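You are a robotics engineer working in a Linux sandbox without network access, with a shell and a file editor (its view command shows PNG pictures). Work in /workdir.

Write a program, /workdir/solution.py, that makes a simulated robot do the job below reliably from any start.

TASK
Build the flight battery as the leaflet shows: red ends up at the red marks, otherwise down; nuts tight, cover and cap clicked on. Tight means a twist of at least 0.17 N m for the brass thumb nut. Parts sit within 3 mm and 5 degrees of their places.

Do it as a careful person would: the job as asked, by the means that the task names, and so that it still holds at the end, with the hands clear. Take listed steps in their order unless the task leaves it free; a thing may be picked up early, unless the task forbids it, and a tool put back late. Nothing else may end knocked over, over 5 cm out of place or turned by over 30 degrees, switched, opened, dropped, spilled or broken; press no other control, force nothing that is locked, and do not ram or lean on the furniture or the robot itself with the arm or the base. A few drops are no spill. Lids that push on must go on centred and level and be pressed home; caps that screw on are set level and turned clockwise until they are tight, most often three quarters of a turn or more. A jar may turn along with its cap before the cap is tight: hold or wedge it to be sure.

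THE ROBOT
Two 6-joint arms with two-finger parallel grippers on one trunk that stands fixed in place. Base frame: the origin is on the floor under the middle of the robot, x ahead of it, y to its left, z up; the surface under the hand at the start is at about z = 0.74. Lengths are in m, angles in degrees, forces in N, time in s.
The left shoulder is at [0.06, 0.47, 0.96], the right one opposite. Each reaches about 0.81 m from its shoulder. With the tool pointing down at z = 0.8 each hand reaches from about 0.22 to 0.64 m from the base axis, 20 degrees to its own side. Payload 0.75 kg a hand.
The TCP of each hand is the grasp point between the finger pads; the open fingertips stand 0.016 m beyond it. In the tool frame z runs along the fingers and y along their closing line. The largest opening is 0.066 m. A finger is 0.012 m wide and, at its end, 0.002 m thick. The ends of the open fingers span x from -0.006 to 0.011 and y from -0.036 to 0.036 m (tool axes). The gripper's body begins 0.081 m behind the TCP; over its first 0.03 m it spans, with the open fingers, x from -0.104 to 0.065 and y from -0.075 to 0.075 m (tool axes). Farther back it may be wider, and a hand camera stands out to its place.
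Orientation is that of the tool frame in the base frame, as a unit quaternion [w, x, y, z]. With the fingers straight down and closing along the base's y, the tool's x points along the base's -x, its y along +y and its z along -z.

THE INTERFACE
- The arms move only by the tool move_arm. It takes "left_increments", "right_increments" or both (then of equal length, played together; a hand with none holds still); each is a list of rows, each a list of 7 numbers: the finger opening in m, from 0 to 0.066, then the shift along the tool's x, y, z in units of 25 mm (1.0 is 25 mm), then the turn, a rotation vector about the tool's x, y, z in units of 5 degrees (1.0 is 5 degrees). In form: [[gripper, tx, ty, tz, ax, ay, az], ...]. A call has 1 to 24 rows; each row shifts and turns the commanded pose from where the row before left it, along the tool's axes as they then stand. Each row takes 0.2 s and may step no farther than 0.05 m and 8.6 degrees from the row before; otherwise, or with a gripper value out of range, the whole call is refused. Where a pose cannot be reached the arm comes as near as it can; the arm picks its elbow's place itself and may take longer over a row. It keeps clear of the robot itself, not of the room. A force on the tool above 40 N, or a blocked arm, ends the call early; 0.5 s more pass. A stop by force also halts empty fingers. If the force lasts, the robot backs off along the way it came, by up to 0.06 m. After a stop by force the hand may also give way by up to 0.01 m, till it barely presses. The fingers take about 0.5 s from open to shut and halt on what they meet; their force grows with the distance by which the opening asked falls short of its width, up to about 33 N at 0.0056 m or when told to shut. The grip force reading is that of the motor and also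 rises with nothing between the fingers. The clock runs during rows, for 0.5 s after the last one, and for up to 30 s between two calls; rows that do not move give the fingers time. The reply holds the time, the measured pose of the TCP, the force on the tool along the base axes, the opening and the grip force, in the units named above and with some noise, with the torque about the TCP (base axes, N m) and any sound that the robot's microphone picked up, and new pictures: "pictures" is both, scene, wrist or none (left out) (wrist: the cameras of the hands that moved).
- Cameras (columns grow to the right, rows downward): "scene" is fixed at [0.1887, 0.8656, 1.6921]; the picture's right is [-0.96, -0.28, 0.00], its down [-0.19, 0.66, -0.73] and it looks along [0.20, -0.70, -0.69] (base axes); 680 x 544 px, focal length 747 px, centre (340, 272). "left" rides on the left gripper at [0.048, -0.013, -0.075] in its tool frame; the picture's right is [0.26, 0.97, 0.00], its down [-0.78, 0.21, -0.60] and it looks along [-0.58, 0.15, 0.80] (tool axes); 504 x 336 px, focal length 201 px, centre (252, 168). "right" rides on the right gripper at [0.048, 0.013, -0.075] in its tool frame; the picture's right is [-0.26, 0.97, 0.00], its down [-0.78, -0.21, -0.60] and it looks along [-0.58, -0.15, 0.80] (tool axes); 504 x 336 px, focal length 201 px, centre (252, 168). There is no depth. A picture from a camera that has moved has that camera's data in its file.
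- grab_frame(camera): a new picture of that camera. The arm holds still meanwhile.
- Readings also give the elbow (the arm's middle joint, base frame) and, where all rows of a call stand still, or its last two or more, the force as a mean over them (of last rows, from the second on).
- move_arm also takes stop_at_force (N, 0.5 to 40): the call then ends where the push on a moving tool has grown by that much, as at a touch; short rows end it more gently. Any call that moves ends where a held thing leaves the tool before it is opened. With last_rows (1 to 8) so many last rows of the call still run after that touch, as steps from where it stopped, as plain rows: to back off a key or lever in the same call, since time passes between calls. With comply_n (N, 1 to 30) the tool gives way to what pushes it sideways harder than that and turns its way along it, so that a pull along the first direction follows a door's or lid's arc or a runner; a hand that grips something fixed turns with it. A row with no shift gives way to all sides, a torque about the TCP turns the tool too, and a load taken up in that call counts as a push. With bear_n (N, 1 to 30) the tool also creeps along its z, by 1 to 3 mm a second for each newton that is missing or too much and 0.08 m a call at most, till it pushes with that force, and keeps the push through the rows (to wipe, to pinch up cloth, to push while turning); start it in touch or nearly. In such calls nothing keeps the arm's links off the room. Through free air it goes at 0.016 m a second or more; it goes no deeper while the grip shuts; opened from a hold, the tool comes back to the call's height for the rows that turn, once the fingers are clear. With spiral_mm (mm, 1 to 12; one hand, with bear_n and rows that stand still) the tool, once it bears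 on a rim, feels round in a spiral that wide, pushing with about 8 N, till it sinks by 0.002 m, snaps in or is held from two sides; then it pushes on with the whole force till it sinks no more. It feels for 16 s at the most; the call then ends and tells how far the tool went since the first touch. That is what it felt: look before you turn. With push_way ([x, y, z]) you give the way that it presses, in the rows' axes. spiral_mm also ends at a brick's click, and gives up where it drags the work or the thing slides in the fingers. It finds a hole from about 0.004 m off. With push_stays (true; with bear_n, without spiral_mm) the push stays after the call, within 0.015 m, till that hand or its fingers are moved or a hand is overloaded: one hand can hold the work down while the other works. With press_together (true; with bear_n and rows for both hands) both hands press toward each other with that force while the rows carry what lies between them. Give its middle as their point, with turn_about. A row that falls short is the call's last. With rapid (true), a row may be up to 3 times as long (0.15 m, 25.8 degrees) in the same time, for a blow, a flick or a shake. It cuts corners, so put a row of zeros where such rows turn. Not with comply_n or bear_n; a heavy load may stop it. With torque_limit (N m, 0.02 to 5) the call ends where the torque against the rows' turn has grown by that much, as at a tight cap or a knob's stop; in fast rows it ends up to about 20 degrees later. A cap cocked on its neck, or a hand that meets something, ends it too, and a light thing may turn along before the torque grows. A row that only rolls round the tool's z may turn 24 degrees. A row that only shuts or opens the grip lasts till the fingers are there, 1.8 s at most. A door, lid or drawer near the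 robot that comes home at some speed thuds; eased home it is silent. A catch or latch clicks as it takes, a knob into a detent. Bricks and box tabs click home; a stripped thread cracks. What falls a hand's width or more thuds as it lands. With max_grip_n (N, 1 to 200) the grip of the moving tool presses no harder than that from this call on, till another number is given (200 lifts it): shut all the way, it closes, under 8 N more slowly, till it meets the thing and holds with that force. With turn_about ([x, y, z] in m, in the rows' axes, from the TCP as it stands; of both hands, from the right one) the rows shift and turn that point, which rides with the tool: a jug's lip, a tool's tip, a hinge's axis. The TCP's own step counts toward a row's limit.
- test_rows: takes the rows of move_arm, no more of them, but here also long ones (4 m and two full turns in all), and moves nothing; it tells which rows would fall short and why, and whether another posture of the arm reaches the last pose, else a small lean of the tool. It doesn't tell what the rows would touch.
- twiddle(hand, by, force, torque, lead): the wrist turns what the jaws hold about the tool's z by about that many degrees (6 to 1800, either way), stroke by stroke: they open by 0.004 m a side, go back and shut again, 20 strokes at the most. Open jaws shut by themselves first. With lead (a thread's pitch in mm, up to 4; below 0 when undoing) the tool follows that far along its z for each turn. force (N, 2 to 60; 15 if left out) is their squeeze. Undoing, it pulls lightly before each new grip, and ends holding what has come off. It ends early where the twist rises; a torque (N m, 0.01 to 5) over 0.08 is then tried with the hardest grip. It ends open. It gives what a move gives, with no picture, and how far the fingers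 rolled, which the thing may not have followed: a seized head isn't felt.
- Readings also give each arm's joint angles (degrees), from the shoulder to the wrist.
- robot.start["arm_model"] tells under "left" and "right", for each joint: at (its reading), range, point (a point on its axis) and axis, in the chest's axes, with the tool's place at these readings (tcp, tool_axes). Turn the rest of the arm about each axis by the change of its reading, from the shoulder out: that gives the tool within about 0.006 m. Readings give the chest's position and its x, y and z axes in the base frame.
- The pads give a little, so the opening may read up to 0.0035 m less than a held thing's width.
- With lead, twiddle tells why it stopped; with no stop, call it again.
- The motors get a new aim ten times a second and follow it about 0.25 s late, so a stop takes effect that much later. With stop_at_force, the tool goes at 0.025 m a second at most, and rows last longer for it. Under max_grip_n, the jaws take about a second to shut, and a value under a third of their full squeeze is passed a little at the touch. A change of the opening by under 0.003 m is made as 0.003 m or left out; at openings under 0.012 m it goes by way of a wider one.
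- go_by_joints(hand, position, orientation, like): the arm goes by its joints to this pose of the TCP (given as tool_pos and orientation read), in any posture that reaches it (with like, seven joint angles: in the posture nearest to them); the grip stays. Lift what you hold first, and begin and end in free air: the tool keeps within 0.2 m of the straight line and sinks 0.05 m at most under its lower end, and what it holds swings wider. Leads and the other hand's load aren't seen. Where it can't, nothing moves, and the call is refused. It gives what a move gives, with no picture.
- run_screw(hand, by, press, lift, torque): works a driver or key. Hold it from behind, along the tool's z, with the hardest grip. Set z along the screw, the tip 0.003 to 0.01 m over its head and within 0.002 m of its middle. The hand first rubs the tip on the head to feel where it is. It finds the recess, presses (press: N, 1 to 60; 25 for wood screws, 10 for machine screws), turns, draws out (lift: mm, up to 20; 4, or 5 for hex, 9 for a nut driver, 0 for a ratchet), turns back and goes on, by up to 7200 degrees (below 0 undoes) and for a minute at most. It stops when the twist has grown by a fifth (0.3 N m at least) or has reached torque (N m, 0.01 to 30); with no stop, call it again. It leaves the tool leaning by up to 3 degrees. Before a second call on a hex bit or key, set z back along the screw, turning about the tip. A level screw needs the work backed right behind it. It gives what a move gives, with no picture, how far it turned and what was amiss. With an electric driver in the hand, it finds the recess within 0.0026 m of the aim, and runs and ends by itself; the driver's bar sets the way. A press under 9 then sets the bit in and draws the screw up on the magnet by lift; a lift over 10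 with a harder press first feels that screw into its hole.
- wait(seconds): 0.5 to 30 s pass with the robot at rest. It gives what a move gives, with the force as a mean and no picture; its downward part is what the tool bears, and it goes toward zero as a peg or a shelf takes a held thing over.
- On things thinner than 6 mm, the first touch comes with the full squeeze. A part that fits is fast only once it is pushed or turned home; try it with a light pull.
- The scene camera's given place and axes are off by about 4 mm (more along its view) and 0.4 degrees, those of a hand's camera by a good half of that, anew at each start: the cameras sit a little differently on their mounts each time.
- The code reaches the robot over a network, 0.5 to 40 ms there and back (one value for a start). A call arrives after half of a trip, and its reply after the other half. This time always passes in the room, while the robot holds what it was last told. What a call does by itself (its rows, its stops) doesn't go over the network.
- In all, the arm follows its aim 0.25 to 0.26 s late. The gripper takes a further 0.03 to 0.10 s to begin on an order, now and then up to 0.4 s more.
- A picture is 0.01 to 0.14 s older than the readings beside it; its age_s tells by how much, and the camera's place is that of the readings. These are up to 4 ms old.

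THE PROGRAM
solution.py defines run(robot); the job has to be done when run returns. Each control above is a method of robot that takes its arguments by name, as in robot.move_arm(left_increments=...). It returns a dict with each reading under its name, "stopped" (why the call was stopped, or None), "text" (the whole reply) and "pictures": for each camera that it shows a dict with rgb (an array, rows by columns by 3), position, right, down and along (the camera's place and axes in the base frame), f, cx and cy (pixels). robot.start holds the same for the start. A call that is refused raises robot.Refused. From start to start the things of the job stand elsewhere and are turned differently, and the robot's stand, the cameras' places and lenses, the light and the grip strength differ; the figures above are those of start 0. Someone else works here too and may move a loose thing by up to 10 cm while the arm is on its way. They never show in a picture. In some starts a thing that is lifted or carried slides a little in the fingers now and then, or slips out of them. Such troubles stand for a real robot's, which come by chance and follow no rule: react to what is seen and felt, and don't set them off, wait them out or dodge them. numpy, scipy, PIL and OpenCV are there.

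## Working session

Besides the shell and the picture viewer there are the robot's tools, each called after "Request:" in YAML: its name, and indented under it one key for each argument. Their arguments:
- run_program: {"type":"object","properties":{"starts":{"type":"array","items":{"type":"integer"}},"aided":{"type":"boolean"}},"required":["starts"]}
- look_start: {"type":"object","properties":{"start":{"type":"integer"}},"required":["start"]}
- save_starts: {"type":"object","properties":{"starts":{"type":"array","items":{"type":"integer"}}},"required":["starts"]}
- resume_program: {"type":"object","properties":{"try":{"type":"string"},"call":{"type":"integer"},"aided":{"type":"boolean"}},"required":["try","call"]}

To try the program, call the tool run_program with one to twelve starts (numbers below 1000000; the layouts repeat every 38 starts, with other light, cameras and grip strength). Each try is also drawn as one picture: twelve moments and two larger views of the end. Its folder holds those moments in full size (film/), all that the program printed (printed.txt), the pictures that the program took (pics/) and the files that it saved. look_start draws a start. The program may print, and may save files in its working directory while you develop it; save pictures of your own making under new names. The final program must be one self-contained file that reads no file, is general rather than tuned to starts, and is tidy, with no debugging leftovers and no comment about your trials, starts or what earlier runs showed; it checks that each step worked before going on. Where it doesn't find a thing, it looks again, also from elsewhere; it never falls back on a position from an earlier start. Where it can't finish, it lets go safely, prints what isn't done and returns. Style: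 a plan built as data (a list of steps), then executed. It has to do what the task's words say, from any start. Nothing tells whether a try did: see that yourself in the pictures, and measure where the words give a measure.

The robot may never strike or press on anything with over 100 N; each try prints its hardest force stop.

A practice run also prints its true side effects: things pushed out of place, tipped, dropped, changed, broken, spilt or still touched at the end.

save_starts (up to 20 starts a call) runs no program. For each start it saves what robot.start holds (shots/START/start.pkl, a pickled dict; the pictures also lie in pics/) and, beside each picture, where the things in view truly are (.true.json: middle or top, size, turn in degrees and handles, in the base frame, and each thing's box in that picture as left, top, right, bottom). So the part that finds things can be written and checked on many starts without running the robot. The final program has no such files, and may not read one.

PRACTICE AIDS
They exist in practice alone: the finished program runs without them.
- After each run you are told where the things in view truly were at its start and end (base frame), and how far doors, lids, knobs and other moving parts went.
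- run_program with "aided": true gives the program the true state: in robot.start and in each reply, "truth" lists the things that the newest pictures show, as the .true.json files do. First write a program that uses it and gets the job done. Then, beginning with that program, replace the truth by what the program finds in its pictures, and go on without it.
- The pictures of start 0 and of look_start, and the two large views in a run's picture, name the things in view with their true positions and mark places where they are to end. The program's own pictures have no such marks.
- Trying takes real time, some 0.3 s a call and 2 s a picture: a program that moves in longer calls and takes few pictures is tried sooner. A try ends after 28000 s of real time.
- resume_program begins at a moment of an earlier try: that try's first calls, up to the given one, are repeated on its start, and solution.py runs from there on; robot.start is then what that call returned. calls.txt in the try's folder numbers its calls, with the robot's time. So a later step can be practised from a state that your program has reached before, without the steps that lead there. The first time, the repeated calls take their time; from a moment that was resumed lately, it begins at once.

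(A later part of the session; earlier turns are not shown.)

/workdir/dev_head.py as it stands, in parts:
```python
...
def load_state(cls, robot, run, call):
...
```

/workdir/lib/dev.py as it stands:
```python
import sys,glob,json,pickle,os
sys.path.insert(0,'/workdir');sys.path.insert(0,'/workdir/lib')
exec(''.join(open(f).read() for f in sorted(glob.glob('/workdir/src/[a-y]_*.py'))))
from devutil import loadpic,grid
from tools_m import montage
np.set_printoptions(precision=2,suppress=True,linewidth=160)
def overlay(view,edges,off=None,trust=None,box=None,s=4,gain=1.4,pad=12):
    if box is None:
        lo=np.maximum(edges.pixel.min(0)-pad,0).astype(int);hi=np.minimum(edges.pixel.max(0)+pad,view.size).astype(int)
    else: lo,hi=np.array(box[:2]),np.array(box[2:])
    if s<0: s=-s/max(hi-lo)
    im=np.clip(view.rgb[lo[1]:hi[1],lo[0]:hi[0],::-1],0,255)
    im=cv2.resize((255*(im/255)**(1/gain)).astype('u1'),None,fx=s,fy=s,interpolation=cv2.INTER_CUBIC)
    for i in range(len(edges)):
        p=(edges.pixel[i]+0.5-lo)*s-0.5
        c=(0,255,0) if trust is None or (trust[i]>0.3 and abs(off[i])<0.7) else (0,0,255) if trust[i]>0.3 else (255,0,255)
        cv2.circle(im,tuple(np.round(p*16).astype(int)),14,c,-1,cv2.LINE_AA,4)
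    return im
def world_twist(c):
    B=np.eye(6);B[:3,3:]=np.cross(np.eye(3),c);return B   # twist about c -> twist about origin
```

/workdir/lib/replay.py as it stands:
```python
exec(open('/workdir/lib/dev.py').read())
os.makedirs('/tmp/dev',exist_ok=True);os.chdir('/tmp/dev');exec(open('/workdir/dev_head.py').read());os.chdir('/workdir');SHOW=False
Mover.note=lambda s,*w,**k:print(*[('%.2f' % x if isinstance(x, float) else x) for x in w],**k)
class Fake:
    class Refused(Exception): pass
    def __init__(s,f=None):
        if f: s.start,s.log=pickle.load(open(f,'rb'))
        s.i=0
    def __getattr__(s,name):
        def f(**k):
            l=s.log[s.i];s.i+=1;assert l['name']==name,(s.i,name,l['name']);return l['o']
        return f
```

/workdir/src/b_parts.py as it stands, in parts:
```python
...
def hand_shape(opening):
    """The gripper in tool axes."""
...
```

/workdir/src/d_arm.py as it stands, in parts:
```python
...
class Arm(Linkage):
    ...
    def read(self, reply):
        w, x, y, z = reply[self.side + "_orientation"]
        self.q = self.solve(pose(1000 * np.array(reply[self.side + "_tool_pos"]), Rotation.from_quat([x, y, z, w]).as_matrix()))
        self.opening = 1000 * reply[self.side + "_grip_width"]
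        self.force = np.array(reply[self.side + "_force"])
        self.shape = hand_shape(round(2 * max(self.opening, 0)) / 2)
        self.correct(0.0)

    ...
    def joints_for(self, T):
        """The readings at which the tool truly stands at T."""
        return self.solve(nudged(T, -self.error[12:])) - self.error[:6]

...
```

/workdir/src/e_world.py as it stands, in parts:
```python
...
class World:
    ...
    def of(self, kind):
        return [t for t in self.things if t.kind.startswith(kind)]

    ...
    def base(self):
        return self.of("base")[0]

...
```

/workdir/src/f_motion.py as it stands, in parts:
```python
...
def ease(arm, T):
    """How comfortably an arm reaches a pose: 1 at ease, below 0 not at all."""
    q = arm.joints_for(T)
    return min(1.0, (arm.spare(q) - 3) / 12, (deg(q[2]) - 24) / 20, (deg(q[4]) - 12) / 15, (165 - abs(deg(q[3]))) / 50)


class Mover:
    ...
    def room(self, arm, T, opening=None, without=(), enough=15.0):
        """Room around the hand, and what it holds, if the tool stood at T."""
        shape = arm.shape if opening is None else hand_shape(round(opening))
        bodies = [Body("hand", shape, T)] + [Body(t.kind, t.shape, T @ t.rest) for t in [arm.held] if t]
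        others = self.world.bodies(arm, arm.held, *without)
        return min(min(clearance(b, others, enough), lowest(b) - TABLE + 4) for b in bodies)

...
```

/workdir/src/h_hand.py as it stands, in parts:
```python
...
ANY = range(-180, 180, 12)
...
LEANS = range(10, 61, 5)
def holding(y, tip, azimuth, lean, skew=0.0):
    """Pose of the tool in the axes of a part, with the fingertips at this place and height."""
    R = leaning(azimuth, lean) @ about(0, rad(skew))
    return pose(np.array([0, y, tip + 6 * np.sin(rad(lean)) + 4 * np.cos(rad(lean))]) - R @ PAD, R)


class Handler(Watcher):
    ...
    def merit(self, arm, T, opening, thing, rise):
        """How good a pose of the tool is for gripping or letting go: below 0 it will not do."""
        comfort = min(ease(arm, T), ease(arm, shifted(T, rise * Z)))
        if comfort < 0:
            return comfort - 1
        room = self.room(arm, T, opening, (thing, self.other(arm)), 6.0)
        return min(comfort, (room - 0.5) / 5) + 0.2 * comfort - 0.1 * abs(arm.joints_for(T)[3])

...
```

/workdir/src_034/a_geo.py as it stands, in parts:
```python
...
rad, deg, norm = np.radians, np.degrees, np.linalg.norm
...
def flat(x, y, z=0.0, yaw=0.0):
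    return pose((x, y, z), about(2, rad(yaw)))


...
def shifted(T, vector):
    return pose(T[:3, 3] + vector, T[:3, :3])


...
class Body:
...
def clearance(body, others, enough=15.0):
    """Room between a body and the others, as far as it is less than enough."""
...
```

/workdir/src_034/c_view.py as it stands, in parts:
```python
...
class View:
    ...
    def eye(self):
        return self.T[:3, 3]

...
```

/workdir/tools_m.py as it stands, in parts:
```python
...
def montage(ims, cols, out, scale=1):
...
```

Request:
run_program:
  starts: [0,1,3,4,5,6,7,8,9,10,11,12]
  aided: true

```text
start 0: the program ran to its end; ended at 1435 s after 898 calls; force stops 0; side effects: none; picture: runs/039_start0/film.png
truly, at the start (base frame, m): round cell middle [0.47, 0.285, 0.781], turned 112.0 degrees; round cell middle [0.517, 0.304, 0.781], turned 112.0 degrees; round cell middle [0.489, 0.239, 0.781], turned 112.0 degrees; round cell middle [0.536, 0.257, 0.781], turned 112.0 degrees; round cell middle [0.508, 0.192, 0.781], turned 112.0 degrees; round cell middle [0.554, 0.211, 0.781], turned 112.0 degrees; round cell middle [0.527, 0.146, 0.781], turned 112.0 degrees; round cell middle [0.573, 0.165, 0.781], turned 112.0 degrees; link frame middle [0.654, 0.259, 0.748], turned -97.0 degrees; copper link middle [0.441, -0.114, 0.746], turned -103.0 degrees; copper link middle [0.456, -0.213, 0.746], turned -78.0 degrees; copper link middle [0.357, -0.18, 0.746], turned -128.0 degrees; copper link middle [0.404, -0.354, 0.746], turned -99.0 degrees; balance board middle [0.557, -0.256, 0.756], turned -85.0 degrees; brass thumb nut middle [0.487, -0.383, 0.747], turned -71.0 degrees; brass thumb nut middle [0.612, -0.416, 0.747], turned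 -109.0 degrees
truly, at the end (base frame, m): battery cover middle [0.574, -0.031, 0.822], turned -89.0 degrees; connector cap middle [0.575, -0.03, 0.87], turned -83.0 degrees; thumb nut middle [0.47, -0.478, 0.749], turned -90.0 degrees; cell holder middle [0.522, 0.225, 0.751], turned -68.0 degrees; thumb nut middle [0.47, -0.535, 0.749], turned -90.0 degrees; thumb nut middle [0.528, -0.478, 0.749], turned -90.0 degrees; thumb nut middle [0.528, -0.535, 0.749], turned -90.0 degrees; stub aerial middle [0.59, -0.475, 0.761], turned -90.0 degrees; nose camera middle [0.586, -0.535, 0.752], turned -90.0 degrees; motor arm middle [0.47, -0.642, 0.754], turned -90.0 degrees; small battery middle [0.655, -0.505, 0.753], turned -90.0 degrees; scrap tray middle [0.655, 0.525, 0.754], turned -90.0 degrees; battery base middle [0.574, -0.031, 0.799], turned -90.0 degrees
copper link 3: the fingers do not get round the link
898 48

start 1: the program ran to its end; ended at 1515 s after 927 calls; force stops 0; side effects: none; picture: runs/039_start1/film.png
truly, at the start (base frame, m): round cell middle [0.399, 0.282, 0.781], turned 128.0 degrees; round cell middle [0.438, 0.313, 0.781], turned 128.0 degrees; round cell middle [0.43, 0.243, 0.781], turned 128.0 degrees; round cell middle [0.469, 0.274, 0.781], turned 128.0 degrees; round cell middle [0.461, 0.203, 0.781], turned 128.0 degrees; round cell middle [0.5, 0.234, 0.781], turned 128.0 degrees; round cell middle [0.492, 0.164, 0.781], turned 128.0 degrees; round cell middle [0.531, 0.195, 0.781], turned 128.0 degrees; link frame middle [0.639, 0.231, 0.748], turned -79.0 degrees; copper link middle [0.476, -0.161, 0.746], turned -74.0 degrees; copper link middle [0.364, -0.182, 0.746], turned -118.0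 degrees; copper link middle [0.452, -0.233, 0.746], turned -65.0 degrees; copper link middle [0.397, -0.318, 0.746], turned -87.0 degrees; balance board middle [0.551, -0.258, 0.756], turned -92.0 degrees; brass thumb nut middle [0.738, -0.355, 0.747], turned -52.0 degrees; battery cover middle [0.632, -0.241, 0.78], turned -91.0 degrees
truly, at the end (base frame, m): battery cover middle [0.575, -0.031, 0.822], turned -90.0 degrees; connector cap middle [0.575, -0.03, 0.87], turned -130.0 degrees; cell holder middle [0.465, 0.238, 0.751], turned -52.0 degrees; thumb nut middle [0.47, -0.478, 0.749], turned -90.0 degrees; thumb nut middle [0.47, -0.535, 0.749], turned -90.0 degrees; thumb nut middle [0.528, -0.478, 0.749], turned -90.0 degrees; thumb nut middle [0.528, -0.535, 0.749], turned -90.0 degrees; stub aerial middle [0.59, -0.475, 0.761], turned -91.0 degrees; nose camera middle [0.586, -0.535, 0.752], turned -90.0 degrees; motor arm middle [0.47, -0.642, 0.754], turned -90.0 degrees; small battery middle [0.655, -0.505, 0.753], turned -90.0 degrees; scrap tray middle [0.655, 0.525, 0.754], turned -90.0 degrees; battery base middle [0.575, -0.031, 0.799], turned -90.0 degrees
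copper link 1: the fingers do not get round the link
left thumb nut: the fingers do not get round the nut
left thumb nut: the fingers do not get round the nut
927 49

start 3: the program ran to its end; ended at 1594 s after 956 calls; force stops 0; side effects: none; picture: runs/039_start3/film.png
truly, at the start (base frame, m): round cell middle [0.39, 0.272, 0.781], turned 102.0 degrees; round cell middle [0.439, 0.282, 0.781], turned 102.0 degrees; round cell middle [0.4, 0.223, 0.781], turned 102.0 degrees; round cell middle [0.449, 0.233, 0.781], turned 102.0 degrees; round cell middle [0.411, 0.174, 0.781], turned 102.0 degrees; round cell middle [0.46, 0.184, 0.781], turned 102.0 degrees; round cell middle [0.421, 0.125, 0.781], turned 102.0 degrees; round cell middle [0.47, 0.135, 0.781], turned 102.0 degrees; link frame middle [0.603, 0.268, 0.748], turned -104.0 degrees; copper link middle [0.36, -0.084, 0.746], turned -98.0 degrees; copper link middle [0.383, -0.145, 0.746], turned -103.0 degrees; copper link middle [0.485, -0.185, 0.746], turned -74.0 degrees; copper link middle [0.486, -0.312, 0.746], turned -112.0 degrees; balance board middle [0.571, -0.257, 0.756], turned -88.0 degrees; brass thumb nut middle [0.421, -0.295, 0.747], turned -75.0 degrees; brass thumb nut middle [0.542, -0.415, 0.747], turned -119.0 degrees
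truly, at the end (base frame, m): balance board middle [0.576, -0.03, 0.854], turned -90.0 degrees; battery cover middle [0.576, -0.03, 0.823], turned -90.0 degrees; connector cap middle [0.716, -0.403, 0.747], turned -52.0 degrees; battery base middle [0.576, -0.031, 0.799], turned -90.0 degrees; battery leaflet middle [0.801, -0.025, 0.873], turned -90.0 degrees; cell holder middle [0.43, 0.203, 0.751], turned -78.0 degrees; stub aerial middle [0.59, -0.475, 0.761], turned -90.0 degrees; thumb nut middle [0.528, -0.478, 0.749], turned -90.0 degrees
cell 8: no free way for the left hand
cell 8: no free way for the left hand
cell 8: no free way for the left hand
copper link 1: the fingers do not get round the link
copper link 2: the link is not where it was
copper link 3: the link is not seen in the hand
cover: no free way for the right hand
clicking the cover on: no free way for the right hand
clicking the cover on: no free way for the right hand
clicking the cover on: no free way for the right hand
clicking the cover on: no free way for the right hand
NOT DONE from clicking the cover on
956 54

start 4: the program ran to its end; ended at 82 s after 38 calls; force stops 0; side effects: none; picture: runs/039_start4/film.png
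truly, at the start (base frame, m): round cell middle [0.424, 0.241, 0.781], turned 61.0 degrees; round cell middle [0.468, 0.217, 0.781], turned 61.0 degrees; round cell middle [0.4, 0.197, 0.781], turned 61.0 degrees; round cell middle [0.444, 0.173, 0.781], turned 61.0 degrees; round cell middle [0.376, 0.153, 0.781], turned 61.0 degrees; round cell middle [0.42, 0.13, 0.781], turned 61.0 degrees; round cell middle [0.352, 0.11, 0.781], turned 61.0 degrees; round cell middle [0.396, 0.086, 0.781], turned 61.0 degrees; link frame middle [0.635, 0.26, 0.748], turned -91.0 degrees; copper link middle [0.425, -0.078, 0.746], turned -95.0 degrees; copper link middle [0.384, -0.121, 0.746], turned -61.0 degrees; copper link middle [0.455, -0.222, 0.746], turned -103.0 degrees; copper link middle [0.381, -0.33, 0.746], turned -59.0 degrees; balance board middle [0.548, -0.242, 0.756], turned -91.0 degrees; brass thumb nut middle [0.467, -0.383, 0.747], turned -100.0 degrees; brass thumb nut middle [0.616, -0.375, 0.747], turned -90.0 degrees
truly, at the end (base frame, m): round cell middle [0.424, 0.241, 0.781], turned 61.0 degrees; round cell middle [0.468, 0.217, 0.781], turned 61.0 degrees; round cell middle [0.4, 0.197, 0.781], turned 61.0 degrees; round cell middle [0.444, 0.173, 0.781], turned 61.0 degrees; round cell middle [0.376, 0.153, 0.781], turned 61.0 degrees; round cell middle [0.42, 0.13, 0.781], turned 61.0 degrees; round cell middle [0.352, 0.11, 0.781], turned 61.0 degrees; round cell middle [0.396, 0.086, 0.781], turned 61.0 degrees; link frame middle [0.635, 0.26, 0.748], turned -91.0 degrees; copper link middle [0.425, -0.078, 0.746], turned -95.0 degrees; copper link middle [0.384, -0.121, 0.746], turned -61.0 degrees; copper link middle [0.455, -0.222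, 0.746], turned -103.0 degrees; copper link middle [0.381, -0.33, 0.746], turned -59.0 degrees; balance board middle [0.548, -0.242, 0.756], turned -91.0 degrees; brass thumb nut middle [0.467, -0.383, 0.747], turned -100.0 degrees; brass thumb nut middle [0.616, -0.375, 0.747], turned -90.0 degrees
cell 1: no grip suits the cell, red up
cell 1: no grip suits the cell, red up
cell 1: no grip suits the cell, red up
cell 1: no grip suits the cell, red up
NOT DONE from cell 1
38 20

start 5: the program ran to its end; ended at 84 s after 39 calls; force stops 0; side effects: none; picture: runs/039_start5/film.png
truly, at the start (base frame, m): round cell middle [0.514, 0.331, 0.781], turned 73.0 degrees; round cell middle [0.562, 0.317, 0.781], turned 73.0 degrees; round cell middle [0.499, 0.283, 0.781], turned 73.0 degrees; round cell middle [0.547, 0.269, 0.781], turned 73.0 degrees; round cell middle [0.485, 0.236, 0.781], turned 73.0 degrees; round cell middle [0.533, 0.221, 0.781], turned 73.0 degrees; round cell middle [0.471, 0.188, 0.781], turned 73.0 degrees; round cell middle [0.519, 0.173, 0.781], turned 73.0 degrees; link frame middle [0.665, 0.218, 0.748], turned -90.0 degrees; copper link middle [0.432, -0.147, 0.746], turned -69.0 degrees; copper link middle [0.445, -0.233, 0.746], turned -93.0 degrees; copper link middle [0.382, -0.285, 0.746], turned -115.0 degrees; copper link middle [0.352, -0.226, 0.746], turned -88.0 degrees; balance board middle [0.552, -0.264, 0.756], turned -93.0 degrees; brass thumb nut middle [0.429, -0.375, 0.747], turned -96.0 degrees; battery cover middle [0.656, -0.241, 0.78], turned -95.0 degrees
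truly, at the end (base frame, m): round cell middle [0.514, 0.331, 0.781], turned 73.0 degrees; round cell middle [0.562, 0.317, 0.781], turned 73.0 degrees; round cell middle [0.499, 0.283, 0.781], turned 73.0 degrees; round cell middle [0.547, 0.269, 0.781], turned 73.0 degrees; round cell middle [0.485, 0.236, 0.781], turned 73.0 degrees; round cell middle [0.533, 0.221, 0.781], turned 73.0 degrees; round cell middle [0.471, 0.188, 0.781], turned 73.0 degrees; round cell middle [0.519, 0.173, 0.781], turned 73.0 degrees; link frame middle [0.665, 0.218, 0.748], turned -90.0 degrees; copper link middle [0.432, -0.147, 0.746], turned -69.0 degrees; copper link middle [0.445, -0.233, 0.746], turned -93.0 degrees; copper link middle [0.382, -0.285, 0.746], turned -115.0 degrees; copper link middle [0.352, -0.226, 0.746], turned -88.0 degrees; balance board middle [0.552, -0.264, 0.756], turned -93.0 degrees; brass thumb nut middle [0.429, -0.375, 0.747], turned -96.0 degrees; brass thumb nut middle [0.493, -0.382, 0.747], turned -108.0 degrees
cell 1: no grip suits the cell, red up
cell 1: no grip suits the cell, red up
cell 1: no grip suits the cell, red up
cell 1: no grip suits the cell, red up
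NOT DONE from cell 1
39 19

start 6: the program ran to its end; ended at 459 s after 284 calls; force stops 0; side effects: none; picture: runs/039_start6/film.png
truly, at the start (base frame, m): round cell middle [0.35, 0.175, 0.781], turned 122.0 degrees; round cell middle [0.392, 0.201, 0.781], turned 122.0 degrees; round cell middle [0.376, 0.132, 0.781], turned 122.0 degrees; round cell middle [0.419, 0.159, 0.781], turned 122.0 degrees; round cell middle [0.403, 0.09, 0.781], turned 122.0 degrees; round cell middle [0.445, 0.116, 0.781], turned 122.0 degrees; round cell middle [0.429, 0.048, 0.781], turned 122.0 degrees; round cell middle [0.471, 0.074, 0.781], turned 122.0 degrees; link frame middle [0.634, 0.201, 0.748], turned -89.0 degrees; copper link middle [0.434, -0.082, 0.746], turned -67.0 degrees; copper link middle [0.374, -0.129, 0.746], turned -93.0 degrees; copper link middle [0.435, -0.292, 0.746], turned -99.0 degrees; copper link middle [0.445, -0.348, 0.746], turned -92.0 degrees; balance board middle [0.549, -0.242, 0.756], turned -86.0 degrees; brass thumb nut middle [0.462, -0.396, 0.747], turned -74.0 degrees; brass thumb nut middle [0.542, -0.372, 0.747], turned -89.0 degrees
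truly, at the end (base frame, m): round cell middle [0.588, -0.068, 0.793], turned 42.0 degrees; round cell middle [0.563, -0.043, 0.788], turned -113.0 degrees; round cell middle [0.564, -0.068, 0.789], turned -138.0 degrees; round cell middle [0.588, -0.018, 0.793], turned -124.0 degrees; round cell middle [0.588, -0.043, 0.793], turned 57.0 degrees; round cell middle [0.564, -0.018, 0.788], turned 42.0 degrees; round cell middle [0.429, 0.047, 0.781], turned 122.0 degrees; round cell middle [0.588, 0.008, 0.793], turned -171.0 degrees; link frame middle [0.634, 0.201, 0.748], turned -89.0 degrees; copper link middle [0.434, -0.082, 0.746], turned -67.0 degrees; copper link middle [0.374, -0.129, 0.746], turned -93.0 degrees; copper link middle [0.435, -0.292, 0.746], turned -99.0 degrees; copper link middle [0.445, -0.348, 0.746], turned -92.0 degrees; balance board middle [0.549, -0.242, 0.756], turned -86.0 degrees; brass thumb nut middle [0.462, -0.396, 0.747], turned -74.0 degrees; brass thumb nut middle [0.542, -0.372, 0.747], turned -89.0 degrees
cell 8: the fingers do not get round the cell, red up
cell 8: the fingers do not get round the cell, red up
cell 8: the fingers do not get round the cell, red up
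cell 8: the fingers do not get round the cell, red up
NOT DONE from cell 8
284 24

start 7: the program ran to its end; ended at 457 s after 227 calls; force stops 0; side effects: none; picture: runs/039_start7/film.png
truly, at the start (base frame, m): round cell middle [0.354, 0.152, 0.781], turned 106.0 degrees; round cell middle [0.403, 0.165, 0.781], turned 106.0 degrees; round cell middle [0.368, 0.103, 0.781], turned 106.0 degrees; round cell middle [0.416, 0.117, 0.781], turned 106.0 degrees; round cell middle [0.381, 0.055, 0.781], turned 106.0 degrees; round cell middle [0.429, 0.069, 0.781], turned 106.0 degrees; round cell middle [0.395, 0.007, 0.781], turned 106.0 degrees; round cell middle [0.443, 0.02, 0.781], turned 106.0 degrees; link frame middle [0.639, 0.175, 0.748], turned -100.0 degrees; copper link middle [0.424, -0.154, 0.746], turned -119.0 degrees; copper link middle [0.372, -0.206, 0.746], turned -78.0 degrees; copper link middle [0.426, -0.282, 0.746], turned -99.0 degrees; copper link middle [0.431, -0.334, 0.746], turned -96.0 degrees; balance board middle [0.548, -0.242, 0.756], turned -87.0 degrees; brass thumb nut middle [0.509, -0.406, 0.747], turned -96.0 degrees; brass thumb nut middle [0.584, -0.38, 0.747], turned -106.0 degrees
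truly, at the end (base frame, m): round cell middle [0.403, 0.165, 0.781], turned 106.0 degrees; round cell middle [0.416, 0.117, 0.781], turned 106.0 degrees; round cell middle [0.429, 0.069, 0.781], turned 106.0 degrees; round cell middle [0.395, 0.007, 0.781], turned 106.0 degrees; round cell middle [0.443, 0.02, 0.781], turned 106.0 degrees; link frame middle [0.639, 0.175, 0.748], turned -100.0 degrees; copper link middle [0.424, -0.154, 0.746], turned -119.0 degrees; copper link middle [0.372, -0.206, 0.746], turned -78.0 degrees; copper link middle [0.426, -0.282, 0.746], turned -99.0 degrees; copper link middle [0.431, -0.334, 0.746], turned -96.0 degrees; balance board middle [0.548, -0.242, 0.756], turned -87.0 degrees; brass thumb nut middle [0.509, -0.406, 0.747], turned -96.0 degrees; brass thumb nut middle [0.584, -0.38, 0.747], turned -106.0 degrees; battery cover middle [0.637, -0.258, 0.78], turned -91.0 degrees; connector cap middle [0.699, -0.391, 0.747], turned -122.0 degrees; stub aerial middle [0.59, -0.475, 0.761], turned -90.0 degrees
finding the parts: not found: link, nut
finding the parts: not found: link, nut
finding the parts: not found: link, nut
finding the parts: not found: link, nut
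NOT DONE from finding the parts
227 25

start 8: the program ran to its end; ended at 1009 s after 745 calls; force stops 1, the hardest at 40 N; side effects: none; picture: runs/039_start8/film.png
truly, at the start (base frame, m): round cell middle [0.432, 0.163, 0.781], turned 58.0 degrees; round cell middle [0.475, 0.136, 0.781], turned 58.0 degrees; round cell middle [0.405, 0.121, 0.781], turned 58.0 degrees; round cell middle [0.448, 0.094, 0.781], turned 58.0 degrees; round cell middle [0.379, 0.079, 0.781], turned 58.0 degrees; round cell middle [0.421, 0.052, 0.781], turned 58.0 degrees; round cell middle [0.352, 0.036, 0.781], turned 58.0 degrees; round cell middle [0.394, 0.01, 0.781], turned 58.0 degrees; link frame middle [0.587, 0.201, 0.748], turned -74.0 degrees; copper link middle [0.401, -0.062, 0.746], turned -81.0 degrees; copper link middle [0.458, -0.178, 0.746], turned -113.0 degrees; copper link middle [0.361, -0.181, 0.746], turned -81.0 degrees; copper link middle [0.404, -0.234, 0.746], turned -114.0 degrees; balance board middle [0.548, -0.249, 0.756], turned -87.0 degrees; brass thumb nut middle [0.449, -0.375, 0.747], turned -99.0 degrees; brass thumb nut middle [0.615, -0.409, 0.747], turned -72.0 degrees
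truly, at the end (base frame, m): round cell middle [0.562, -0.067, 0.786], turned 147.0 degrees; round cell middle [0.562, 0.006, 0.786], turned 4.0 degrees; round cell middle [0.562, -0.019, 0.786], turned -19.0 degrees; round cell middle [0.562, -0.043, 0.786], turned -21.0 degrees; round cell middle [0.587, 0.007, 0.786], turned -9.0 degrees; link frame middle [0.574, -0.031, 0.829], turned -90.0 degrees; copper link middle [0.574, -0.069, 0.83], turned -89.0 degrees; balance board middle [0.575, -0.031, 0.854], turned -90.0 degrees; brass thumb nut middle [0.465, 0.002, 0.747], turned 14.0 degrees; brass thumb nut middle [0.463, -0.059, 0.747], turned 177.0 degrees; battery cover middle [0.638, -0.234, 0.78], turned -83.0 degrees; connector cap middle [0.749, -0.309, 0.747], turned -106.0 degrees; battery base middle [0.575, -0.031, 0.799], turned -90.0 degrees; cell holder middle [0.411, 0.09, 0.751], turned -125.0 degrees; battery leaflet middle [0.801, -0.047, 0.873], turned -90.0 degrees; thumb nut middle [0.47, -0.478, 0.749], turned -90.0 degrees
copper link 1: the fingers do not get round the link
copper link 1: the fingers do not get round the link
copper link 1: the fingers do not get round the link
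copper link 2: the fingers do not get round the link
copper link 2: the fingers do not get round the link
copper link 2: the fingers do not get round the link
copper link 4: the link is not seen in the hand
copper link 4: the link is not seen in the hand
left thumb nut: the nut is not seen in the hand
left thumb nut: the nut is not seen in the hand
left thumb nut: the nut is not seen in the hand
left thumb nut: the nut is not seen in the hand
NOT DONE from left thumb nut
745 50

start 9: the program ran to its end; ended at 467 s after 227 calls; force stops 0; side effects: none; picture: runs/039_start9/film.png
truly, at the start (base frame, m): round cell middle [0.325, 0.232, 0.781], turned 125.0 degrees; round cell middle [0.366, 0.261, 0.781], turned 125.0 degrees; round cell middle [0.353, 0.191, 0.781], turned 125.0 degrees; round cell middle [0.394, 0.22, 0.781], turned 125.0 degrees; round cell middle [0.382, 0.15, 0.781], turned 125.0 degrees; round cell middle [0.423, 0.179, 0.781], turned 125.0 degrees; round cell middle [0.41, 0.109, 0.781], turned 125.0 degrees; round cell middle [0.451, 0.137, 0.781], turned 125.0 degrees; link frame middle [0.602, 0.197, 0.748], turned -99.0 degrees; copper link middle [0.45, -0.168, 0.746], turned -108.0 degrees; copper link middle [0.422, -0.246, 0.746], turned -95.0 degrees; copper link middle [0.39, -0.199, 0.746], turned -102.0 degrees; copper link middle [0.404, -0.323, 0.746], turned -120.0 degrees; balance board middle [0.545, -0.229, 0.756], turned -95.0 degrees; brass thumb nut middle [0.547, -0.342, 0.747], turned -102.0 degrees; brass thumb nut middle [0.628, -0.398, 0.747], turned -104.0 degrees
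truly, at the end (base frame, m): round cell middle [0.325, 0.232, 0.781], turned 125.0 degrees; round cell middle [0.366, 0.261, 0.781], turned 125.0 degrees; round cell middle [0.353, 0.191, 0.781], turned 125.0 degrees; round cell middle [0.394, 0.22, 0.781], turned 125.0 degrees; round cell middle [0.382, 0.15, 0.781], turned 125.0 degrees; round cell middle [0.423, 0.179, 0.781], turned 125.0 degrees; round cell middle [0.41, 0.109, 0.781], turned 125.0 degrees; round cell middle [0.451, 0.137, 0.781], turned 125.0 degrees; link frame middle [0.602, 0.197, 0.748], turned -99.0 degrees; copper link middle [0.422, -0.246, 0.746], turned -95.0 degrees; copper link middle [0.404, -0.323, 0.746], turned -120.0 degrees; balance board middle [0.545, -0.229, 0.756], turned -95.0 degrees; brass thumb nut middle [0.547, -0.342, 0.747], turned -102.0 degrees; brass thumb nut middle [0.628, -0.398, 0.747], turned -104.0 degrees; battery cover middle [0.641, -0.235, 0.78], turned -83.0 degrees; connector cap middle [0.55, -0.399, 0.747], turned -58.0 degrees
finding the parts: not found: link, nut, cap
finding the parts: not found: link, nut, cap
finding the parts: not found: link, cap
finding the parts: not found: link, cap
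NOT DONE from finding the parts
227 29

start 10: the program ran to its end; ended at 71 s after 31 calls; force stops 0; side effects: none; picture: runs/039_start10/film.png
truly, at the start (base frame, m): round cell middle [0.481, 0.322, 0.781], turned 70.0 degrees; round cell middle [0.528, 0.305, 0.781], turned 70.0 degrees; round cell middle [0.465, 0.275, 0.781], turned 70.0 degrees; round cell middle [0.512, 0.258, 0.781], turned 70.0 degrees; round cell middle [0.448, 0.228, 0.781], turned 70.0 degrees; round cell middle [0.495, 0.211, 0.781], turned 70.0 degrees; round cell middle [0.431, 0.181, 0.781], turned 70.0 degrees; round cell middle [0.478, 0.164, 0.781], turned 70.0 degrees; link frame middle [0.603, 0.179, 0.748], turned -91.0 degrees; copper link middle [0.469, -0.084, 0.746], turned -128.0 degrees; copper link middle [0.375, -0.17, 0.746], turned -116.0 degrees; copper link middle [0.468, -0.181, 0.746], turned -98.0 degrees; copper link middle [0.362, -0.246, 0.746], turned -116.0 degrees; balance board middle [0.545, -0.265, 0.756], turned -86.0 degrees; brass thumb nut middle [0.56, -0.419, 0.747], turned -82.0 degrees; brass thumb nut middle [0.622, -0.389, 0.747], turned -111.0 degrees
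truly, at the end (base frame, m): round cell middle [0.481, 0.322, 0.781], turned 70.0 degrees; round cell middle [0.528, 0.305, 0.781], turned 70.0 degrees; round cell middle [0.465, 0.275, 0.781], turned 70.0 degrees; round cell middle [0.512, 0.258, 0.781], turned 70.0 degrees; round cell middle [0.448, 0.228, 0.781], turned 70.0 degrees; round cell middle [0.495, 0.211, 0.781], turned 70.0 degrees; round cell middle [0.431, 0.181, 0.781], turned 70.0 degrees; round cell middle [0.478, 0.164, 0.781], turned 70.0 degrees; link frame middle [0.603, 0.179, 0.748], turned -91.0 degrees; copper link middle [0.469, -0.084, 0.746], turned -128.0 degrees; copper link middle [0.375, -0.17, 0.746], turned -116.0 degrees; copper link middle [0.468, -0.181, 0.746], turned -98.0 degrees; copper link middle [0.362, -0.246, 0.746], turned -116.0 degrees; balance board middle [0.545, -0.265, 0.756], turned -86.0 degrees; brass thumb nut middle [0.56, -0.419, 0.747], turned -82.0 degrees; brass thumb nut middle [0.622, -0.389, 0.747], turned -111.0 degrees
cell 1: no grip suits the cell, red up
cell 1: no grip suits the cell, red up
cell 1: no grip suits the cell, red up
cell 1: no grip suits the cell, red up
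NOT DONE from cell 1
31 18

start 11: the program ran to its end; ended at 857 s after 611 calls; force stops 0; side effects: none; picture: runs/039_start11/film.png
truly, at the start (base frame, m): round cell middle [0.394, 0.271, 0.781], turned 88.0 degrees; round cell middle [0.444, 0.269, 0.781], turned 88.0 degrees; round cell middle [0.392, 0.221, 0.781], turned 88.0 degrees; round cell middle [0.442, 0.219, 0.781], turned 88.0 degrees; round cell middle [0.39, 0.171, 0.781], turned 88.0 degrees; round cell middle [0.44, 0.169, 0.781], turned 88.0 degrees; round cell middle [0.389, 0.121, 0.781], turned 88.0 degrees; round cell middle [0.439, 0.119, 0.781], turned 88.0 degrees; link frame middle [0.591, 0.26, 0.748], turned -121.0 degrees; copper link middle [0.433, -0.123, 0.746], turned -124.0 degrees; copper link middle [0.457, -0.229, 0.746], turned -56.0 degrees; copper link middle [0.367, -0.247, 0.746], turned -107.0 degrees; copper link middle [0.41, -0.294, 0.746], turned -79.0 degrees; balance board middle [0.566, -0.264, 0.756], turned -90.0 degrees; brass thumb nut middle [0.427, -0.34, 0.747], turned -87.0 degrees; brass thumb nut middle [0.735, -0.342, 0.747], turned -102.0 degrees
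truly, at the end (base frame, m): round cell middle [0.562, -0.043, 0.786], turned -162.0 degrees; round cell middle [0.562, -0.068, 0.786], turned 148.0 degrees; round cell middle [0.562, -0.018, 0.786], turned -174.0 degrees; round cell middle [0.562, 0.007, 0.786], turned -138.0 degrees; round cell middle [0.587, 0.007, 0.786], turned 173.0 degrees; link frame middle [0.575, -0.031, 0.829], turned -90.0 degrees; balance board middle [0.574, -0.031, 0.854], turned -90.0 degrees; brass thumb nut middle [0.574, 0.033, 0.853], turned 166.0 degrees; brass thumb nut middle [0.735, -0.342, 0.747], turned -102.0 degrees; battery cover middle [0.641, -0.242, 0.78], turned -86.0 degrees; connector cap middle [0.657, -0.416, 0.747], turned -115.0 degrees; battery base middle [0.574, -0.03, 0.799], turned -90.0 degrees; cell holder middle [0.416, 0.195, 0.751], turned -92.0 degrees; battery leaflet middle [0.807, -0.066, 0.873], turned -91.0 degrees
copper link 1: the fingers do not get round the link
copper link 2: the fingers do not get round the link
copper link 4: the link is not seen in the hand
copper link 4: the link is not seen in the hand
right thumb nut: no grip suits the nut
right thumb nut: no grip suits the nut
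right thumb nut: no grip suits the nut
right thumb nut: no grip suits the nut
NOT DONE from right thumb nut
611 40

start 12: the program ran to its end; ended at 464 s after 227 calls; force stops 0; side effects: none; picture: runs/039_start12/film.png
truly, at the start (base frame, m): round cell middle [0.339, 0.239, 0.781], turned 129.0 degrees; round cell middle [0.378, 0.27, 0.781], turned 129.0 degrees; round cell middle [0.37, 0.2, 0.781], turned 129.0 degrees; round cell middle [0.409, 0.231, 0.781], turned 129.0 degrees; round cell middle [0.402, 0.161, 0.781], turned 129.0 degrees; round cell middle [0.441, 0.192, 0.781], turned 129.0 degrees; round cell middle [0.433, 0.122, 0.781], turned 129.0 degrees; round cell middle [0.472, 0.153, 0.781], turned 129.0 degrees; link frame middle [0.657, 0.223, 0.748], turned -75.0 degrees; copper link middle [0.445, -0.176, 0.746], turned -90.0 degrees; copper link middle [0.381, -0.172, 0.746], turned -74.0 degrees; copper link middle [0.413, -0.238, 0.746], turned -124.0 degrees; copper link middle [0.452, -0.367, 0.746], turned -55.0 degrees; balance board middle [0.542, -0.246, 0.756], turned -90.0 degrees; brass thumb nut middle [0.574, -0.397, 0.747], turned -89.0 degrees; brass thumb nut middle [0.631, -0.391, 0.747], turned -97.0 degrees
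truly, at the end (base frame, m): round cell middle [0.339, 0.239, 0.781], turned 129.0 degrees; round cell middle [0.378, 0.27, 0.781], turned 129.0 degrees; round cell middle [0.37, 0.2, 0.781], turned 129.0 degrees; round cell middle [0.409, 0.231, 0.781], turned 129.0 degrees; round cell middle [0.402, 0.161, 0.781], turned 129.0 degrees; round cell middle [0.441, 0.192, 0.781], turned 129.0 degrees; round cell middle [0.433, 0.122, 0.781], turned 129.0 degrees; round cell middle [0.472, 0.153, 0.781], turned 129.0 degrees; link frame middle [0.657, 0.223, 0.748], turned -75.0 degrees; copper link middle [0.445, -0.176, 0.746], turned -90.0 degrees; copper link middle [0.381, -0.172, 0.746], turned -74.0 degrees; copper link middle [0.413, -0.238, 0.746], turned -124.0 degrees; copper link middle [0.452, -0.367, 0.746], turned -55.0 degrees; balance board middle [0.542, -0.246, 0.756], turned -90.0 degrees; brass thumb nut middle [0.574, -0.397, 0.747], turned -89.0 degrees; brass thumb nut middle [0.631, -0.391, 0.747], turned -97.0 degrees
finding the parts: not found: cap
finding the parts: not found: link, cap
finding the parts: not found: link, cap
finding the parts: not found: link, cap
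NOT DONE from finding the parts
227 27
```

```bash
cd /workdir; for s in 4 5 10; do tail -12 runs/039_start$s/notes.txt | cut -c1-200 | head -6; done; grep -h "ends\|cell, red" runs/039_start5/notes.txt | head -20; grep -h "choose cell" runs/039_start*/notes.txt | awk '{printf "%s ", $NF}'
```

```text
38 fetch cell, red up left 0.79 0.10
38 TROUBLE cell 1 no grip suits the cell, red up
38 choose cell, red up 0.02
38 fetch cell, red up left 0.79 0.10
38 TROUBLE cell 1 no grip suits the cell, red up
38 choose cell, red up 0.02
39 fetch cell, red up left 0.64 0.10
39 TROUBLE cell 1 no grip suits the cell, red up
39 choose cell, red up 0.04
39 fetch cell, red up left 0.64 0.10
39 TROUBLE cell 1 no grip suits the cell, red up
39 choose cell, red up 0.04
31 fetch cell, red up left 0.63 0.10
31 TROUBLE cell 1 no grip suits the cell, red up
31 choose cell, red up 0.03
31 fetch cell, red up left 0.63 0.10
31 TROUBLE cell 1 no grip suits the cell, red up
31 choose cell, red up 0.03
37 ends 256 238 0
37 cell, red up 0.88
37 ends 0 0 0
37 ends 347 0 157
37 cell, red down 0.54
37 ends 239 0 112
37 cell, red down 0.74
37 ends 276 0 142
37 cell, red down 0.58
37 ends 221 201 0
37 cell, red up 0.79
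37 ends 204 194 0
37 cell, red up 0.91
37 ends 118 114 0
37 cell, red up 0.97
39 ends 174 0 88
39 cell, red down 0.91
39 choose cell, red up 0.04
39 fetch cell, red up left 0.64 0.10
39 TROUBLE cell 1 no grip suits the cell, red up
0.15 0.52 0.42 0.78 0.73 0.99 0.98 1.07 0.26 0.62 0.54 0.88 0.81 1.08 1.01 1.11 0.03 0.03 0.03 0.03 0.18 0.53 0.47 0.80 0.77 1.07 1.05 1.09 0.23 0.59 0.53 0.86 0.82 1.05 1.10 1.08 1.08 1.08 1.08 0.02 0.02 0.02 0.02 0.04 0.04 0.04 0.04 0.11 0.49 0.46 0.86 0.71 1.12 1.11 1.04 1.04 1.04 1.04 0.30 0.66 0.59 0.92 0.75 1.13 1.07 1.07 
```

```bash
cd /workdir && cat > lib/off.py <<'E'
exec(open('/workdir/lib/replay.py').read())
class R:
    start=None
    class Refused(Exception): pass
def state(run,call): return load_state(Builder,R(),run,call)
def getlog(run):
    return pickle.load(open(glob.glob('/workdir/runs/%s/log.pkl'%run)[0],'rb'))
E
cat > t.py <<'E'
exec(open('lib/off.py').read())
for run,c in (('039_start4',38),('039_start10',31)):
    B=state(run,c); W=B.world; arm=B.left
    print(W.base.T[:3,3], deg(arm.error[:6]))
    thing=W.of('cell, red up')[0]; target=W.base.T@flat(12.5,-37.5,25)
    for lean in LEANS:
        best=max(ANY,key=lambda az:B.merit(arm,target@holding(0,55,az,lean),28,thing,20))
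        T=target@holding(0,55,best,lean)
        takes=[max(B.merit(arm,t.T@holding(0,55,az,lean),36,t,35) for az in ANY) for t in W.of('cell, red up')]
        print(lean,best,'%.2f'%B.merit(arm,T,28,thing,20),'ease %.2f %.2f'%(ease(arm,T),ease(arm,shifted(T,20*Z))),'room %.1f'%B.room(arm,T,28,(thing,B.right),6),deg(arm.joints_for(T)),np.array(takes), clearance(Body("hand", hand_shape(36), holding(0,55,0,lean)), [Body('c',thing.shape,np.eye(4))]))
E
python3 t.py
```

```text
[579.54 -33.49 747.72] [ 0.42  0.22 -0.64 -1.83 -0.73 -2.12]
10 -180 -1.85 ease -0.85 -0.85 room 0.7 [-44.21  72.56  11.86  -5.22 103.86 137.39] [1.2 1.2 1.2 1.2] 7.915543127752802
15 -180 -1.85 ease -0.85 -0.85 room 2.5 [-43.31  72.89  11.86  -8.7  107.23 137.43] [1.2  1.2  1.19 1.2 ] 7.869207140018901
20 -180 -1.85 ease -0.85 -0.85 room 4.3 [-42.46  73.32  11.86 -12.19 110.54 137.24] [1.2  1.2  1.18 1.19] 7.830942751281501
25 -180 -1.85 ease -0.85 -0.85 room 5.8 [-41.66  73.85  11.86 -15.71 113.78 136.83] [1.18 1.18 1.18 1.18] 7.801966922235991
30 -180 -1.85 ease -0.85 -0.85 room 6.0 [-40.91  74.46  11.86 -19.28 116.95 136.19] [1.16 1.17 1.18 1.17] 7.783206362181492
35 -168 -1.85 ease -0.85 -0.85 room 6.0 [-39.03  75.08  11.86 -27.21 115.2  124.48] [1.16 1.15 1.17 1.16] 7.775263465288841
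40 -84 -1.85 ease -0.85 -0.85 room 6.0 [-38.67  75.13  11.86 -28.47  67.11  53.71] [1.15 1.14 1.16 1.14] 7.778393843994284
45 -48 -1.92 ease -0.92 -0.85 room 6.0 [-45.26  76.    11.86  -1.42  48.34   6.72] [1.13 1.13 1.14 1.14] 7.792496718253126
50 -48 -1.32 ease -0.32 -0.21 room 6.0 [-45.19  68.85  28.74  -3.06  33.65   8.46] [1.13 1.12 1.13 1.12] 7.81415399656262
55 -48 0.02 ease 0.03 0.18 room 6.0 [-45.12  64.64  40.03  -6.29  21.67  11.74] [1.11 1.11 1.13 1.12] 7.8001900060042715
60 -36 0.06 ease 0.11 0.28 room 6.0 [-48.8   63.64  45.14  43.18  16.74 -44.25] [1.11 0.67 1.12 1.1 ] 7.8083758263103995
[575.67 -36.25 747.62] [-0.36 -0.   -0.14 -0.68 -1.3  -0.91]
10 -180 -1.89 ease -0.89 -0.89 room 0.7 [-43.8   72.79  11.36  -6.37 104.44 136.15] [1.2 1.2 1.2 1.2] 7.915543127752802
15 -180 -1.89 ease -0.89 -0.89 room 2.5 [-42.89  73.12  11.36  -9.85 107.8  136.19] [1.2 1.2 1.2 1.2] 7.869207140018901
20 -180 -1.89 ease -0.89 -0.89 room 4.3 [-42.04  73.55  11.36 -13.34 111.11 136.01] [1.19 1.19 1.2  1.2 ] 7.830942751281501
25 -180 -1.89 ease -0.89 -0.89 room 5.8 [-41.24  74.07  11.36 -16.86 114.35 135.59] [1.18 1.17 1.18 1.17] 7.801966922235991
30 -180 -1.89 ease -0.89 -0.89 room 6.0 [-40.49  74.68  11.36 -20.43 117.52 134.95] [1.16 1.16 1.18 1.16] 7.783206362181492
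35 -180 -1.89 ease -0.89 -0.89 room 6.0 [-39.8   75.37  11.36 -24.09 120.6  134.07] [1.16 1.15 1.17 1.15] 7.775263465288841
40 -108 -1.89 ease -0.89 -0.89 room 6.0 [-35.87  75.59  11.36 -37.61  82.53  75.21] [1.14 1.14 1.14 1.14] 7.778393843994284
45 -48 -1.94 ease -0.94 -0.89 room 6.0 [-44.86  76.22  11.36  -2.52  48.92   5.45] [1.13 1.13 1.14 1.13] 7.792496718253126
50 -48 -1.30 ease -0.30 -0.18 room 6.0 [-44.78  68.6   29.2   -4.21  33.74   7.25] [1.13 1.12 1.13 1.11] 7.81415399656262
55 -48 0.03 ease 0.04 0.19 room 6.0 [-44.72  64.58  40.13  -7.45  21.94  10.55] [1.11 1.02 1.12 1.11] 7.8001900060042715
60 -36 0.06 ease 0.11 0.28 room 6.0 [-48.4   63.63  45.13  42.71  17.16 -46.17] [1.1  0.59 1.11 1.1 ] 7.8083758263103995
```

```bash
cd /workdir && cat lib/layouts.py | head -20; python3 - <<'E'
import glob,json
import numpy as np
r=[]
for f in sorted(glob.glob('shots/*/pics/*scene*.true.json')):
    for t in json.load(open(f)) if isinstance(json.load(open(f)),list) else json.load(open(f))['things']:
        if 'base' in t.get('name',''): r.append(t.get('middle')+[t.get('turn',0)]) 
print(np.round(r,3))
E
cat > t.py <<'E'
exec(open('lib/off.py').read())
ims=[]
for run in ('039_start7','039_start9','039_start12'):
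    start,L=getlog(run)
    pics=[(n+1,l) for n,l in enumerate(L) if l['name']=='grab_frame'][:8]
    print(run,[n for n,l in pics])
    for n,l in (pics[4],pics[5],pics[7]):
        for k,p in l['o']['pictures'].items():
            ims.append(np.array(p['rgb'])[::-1,::-1,::-1].copy())
montage(ims,3,'v/m.png')
E
python3 t.py
```

```text
def layouts():
    out = {}
    for d in sorted(glob.glob('/workdir/shots/*'), key=lambda d: int(d.split('/')[-1])):
        n = int(d.split('/')[-1]); things = out.setdefault(n % 38, {})
        for f in glob.glob(d + '/pics/*.true.json'):
            for t in json.load(open(f))['things']:
                things[(t['name'], tuple(np.round(t['centre'], 2)))] = t
    return {n: list(t.values()) for n, t in out.items()}
[]
039_start7 [6, 10, 12, 14, 16, 18, 20, 22]
039_start9 [6, 9, 11, 13, 15, 17, 19, 21]
039_start12 [6, 9, 11, 13, 15, 17, 19, 21]
```

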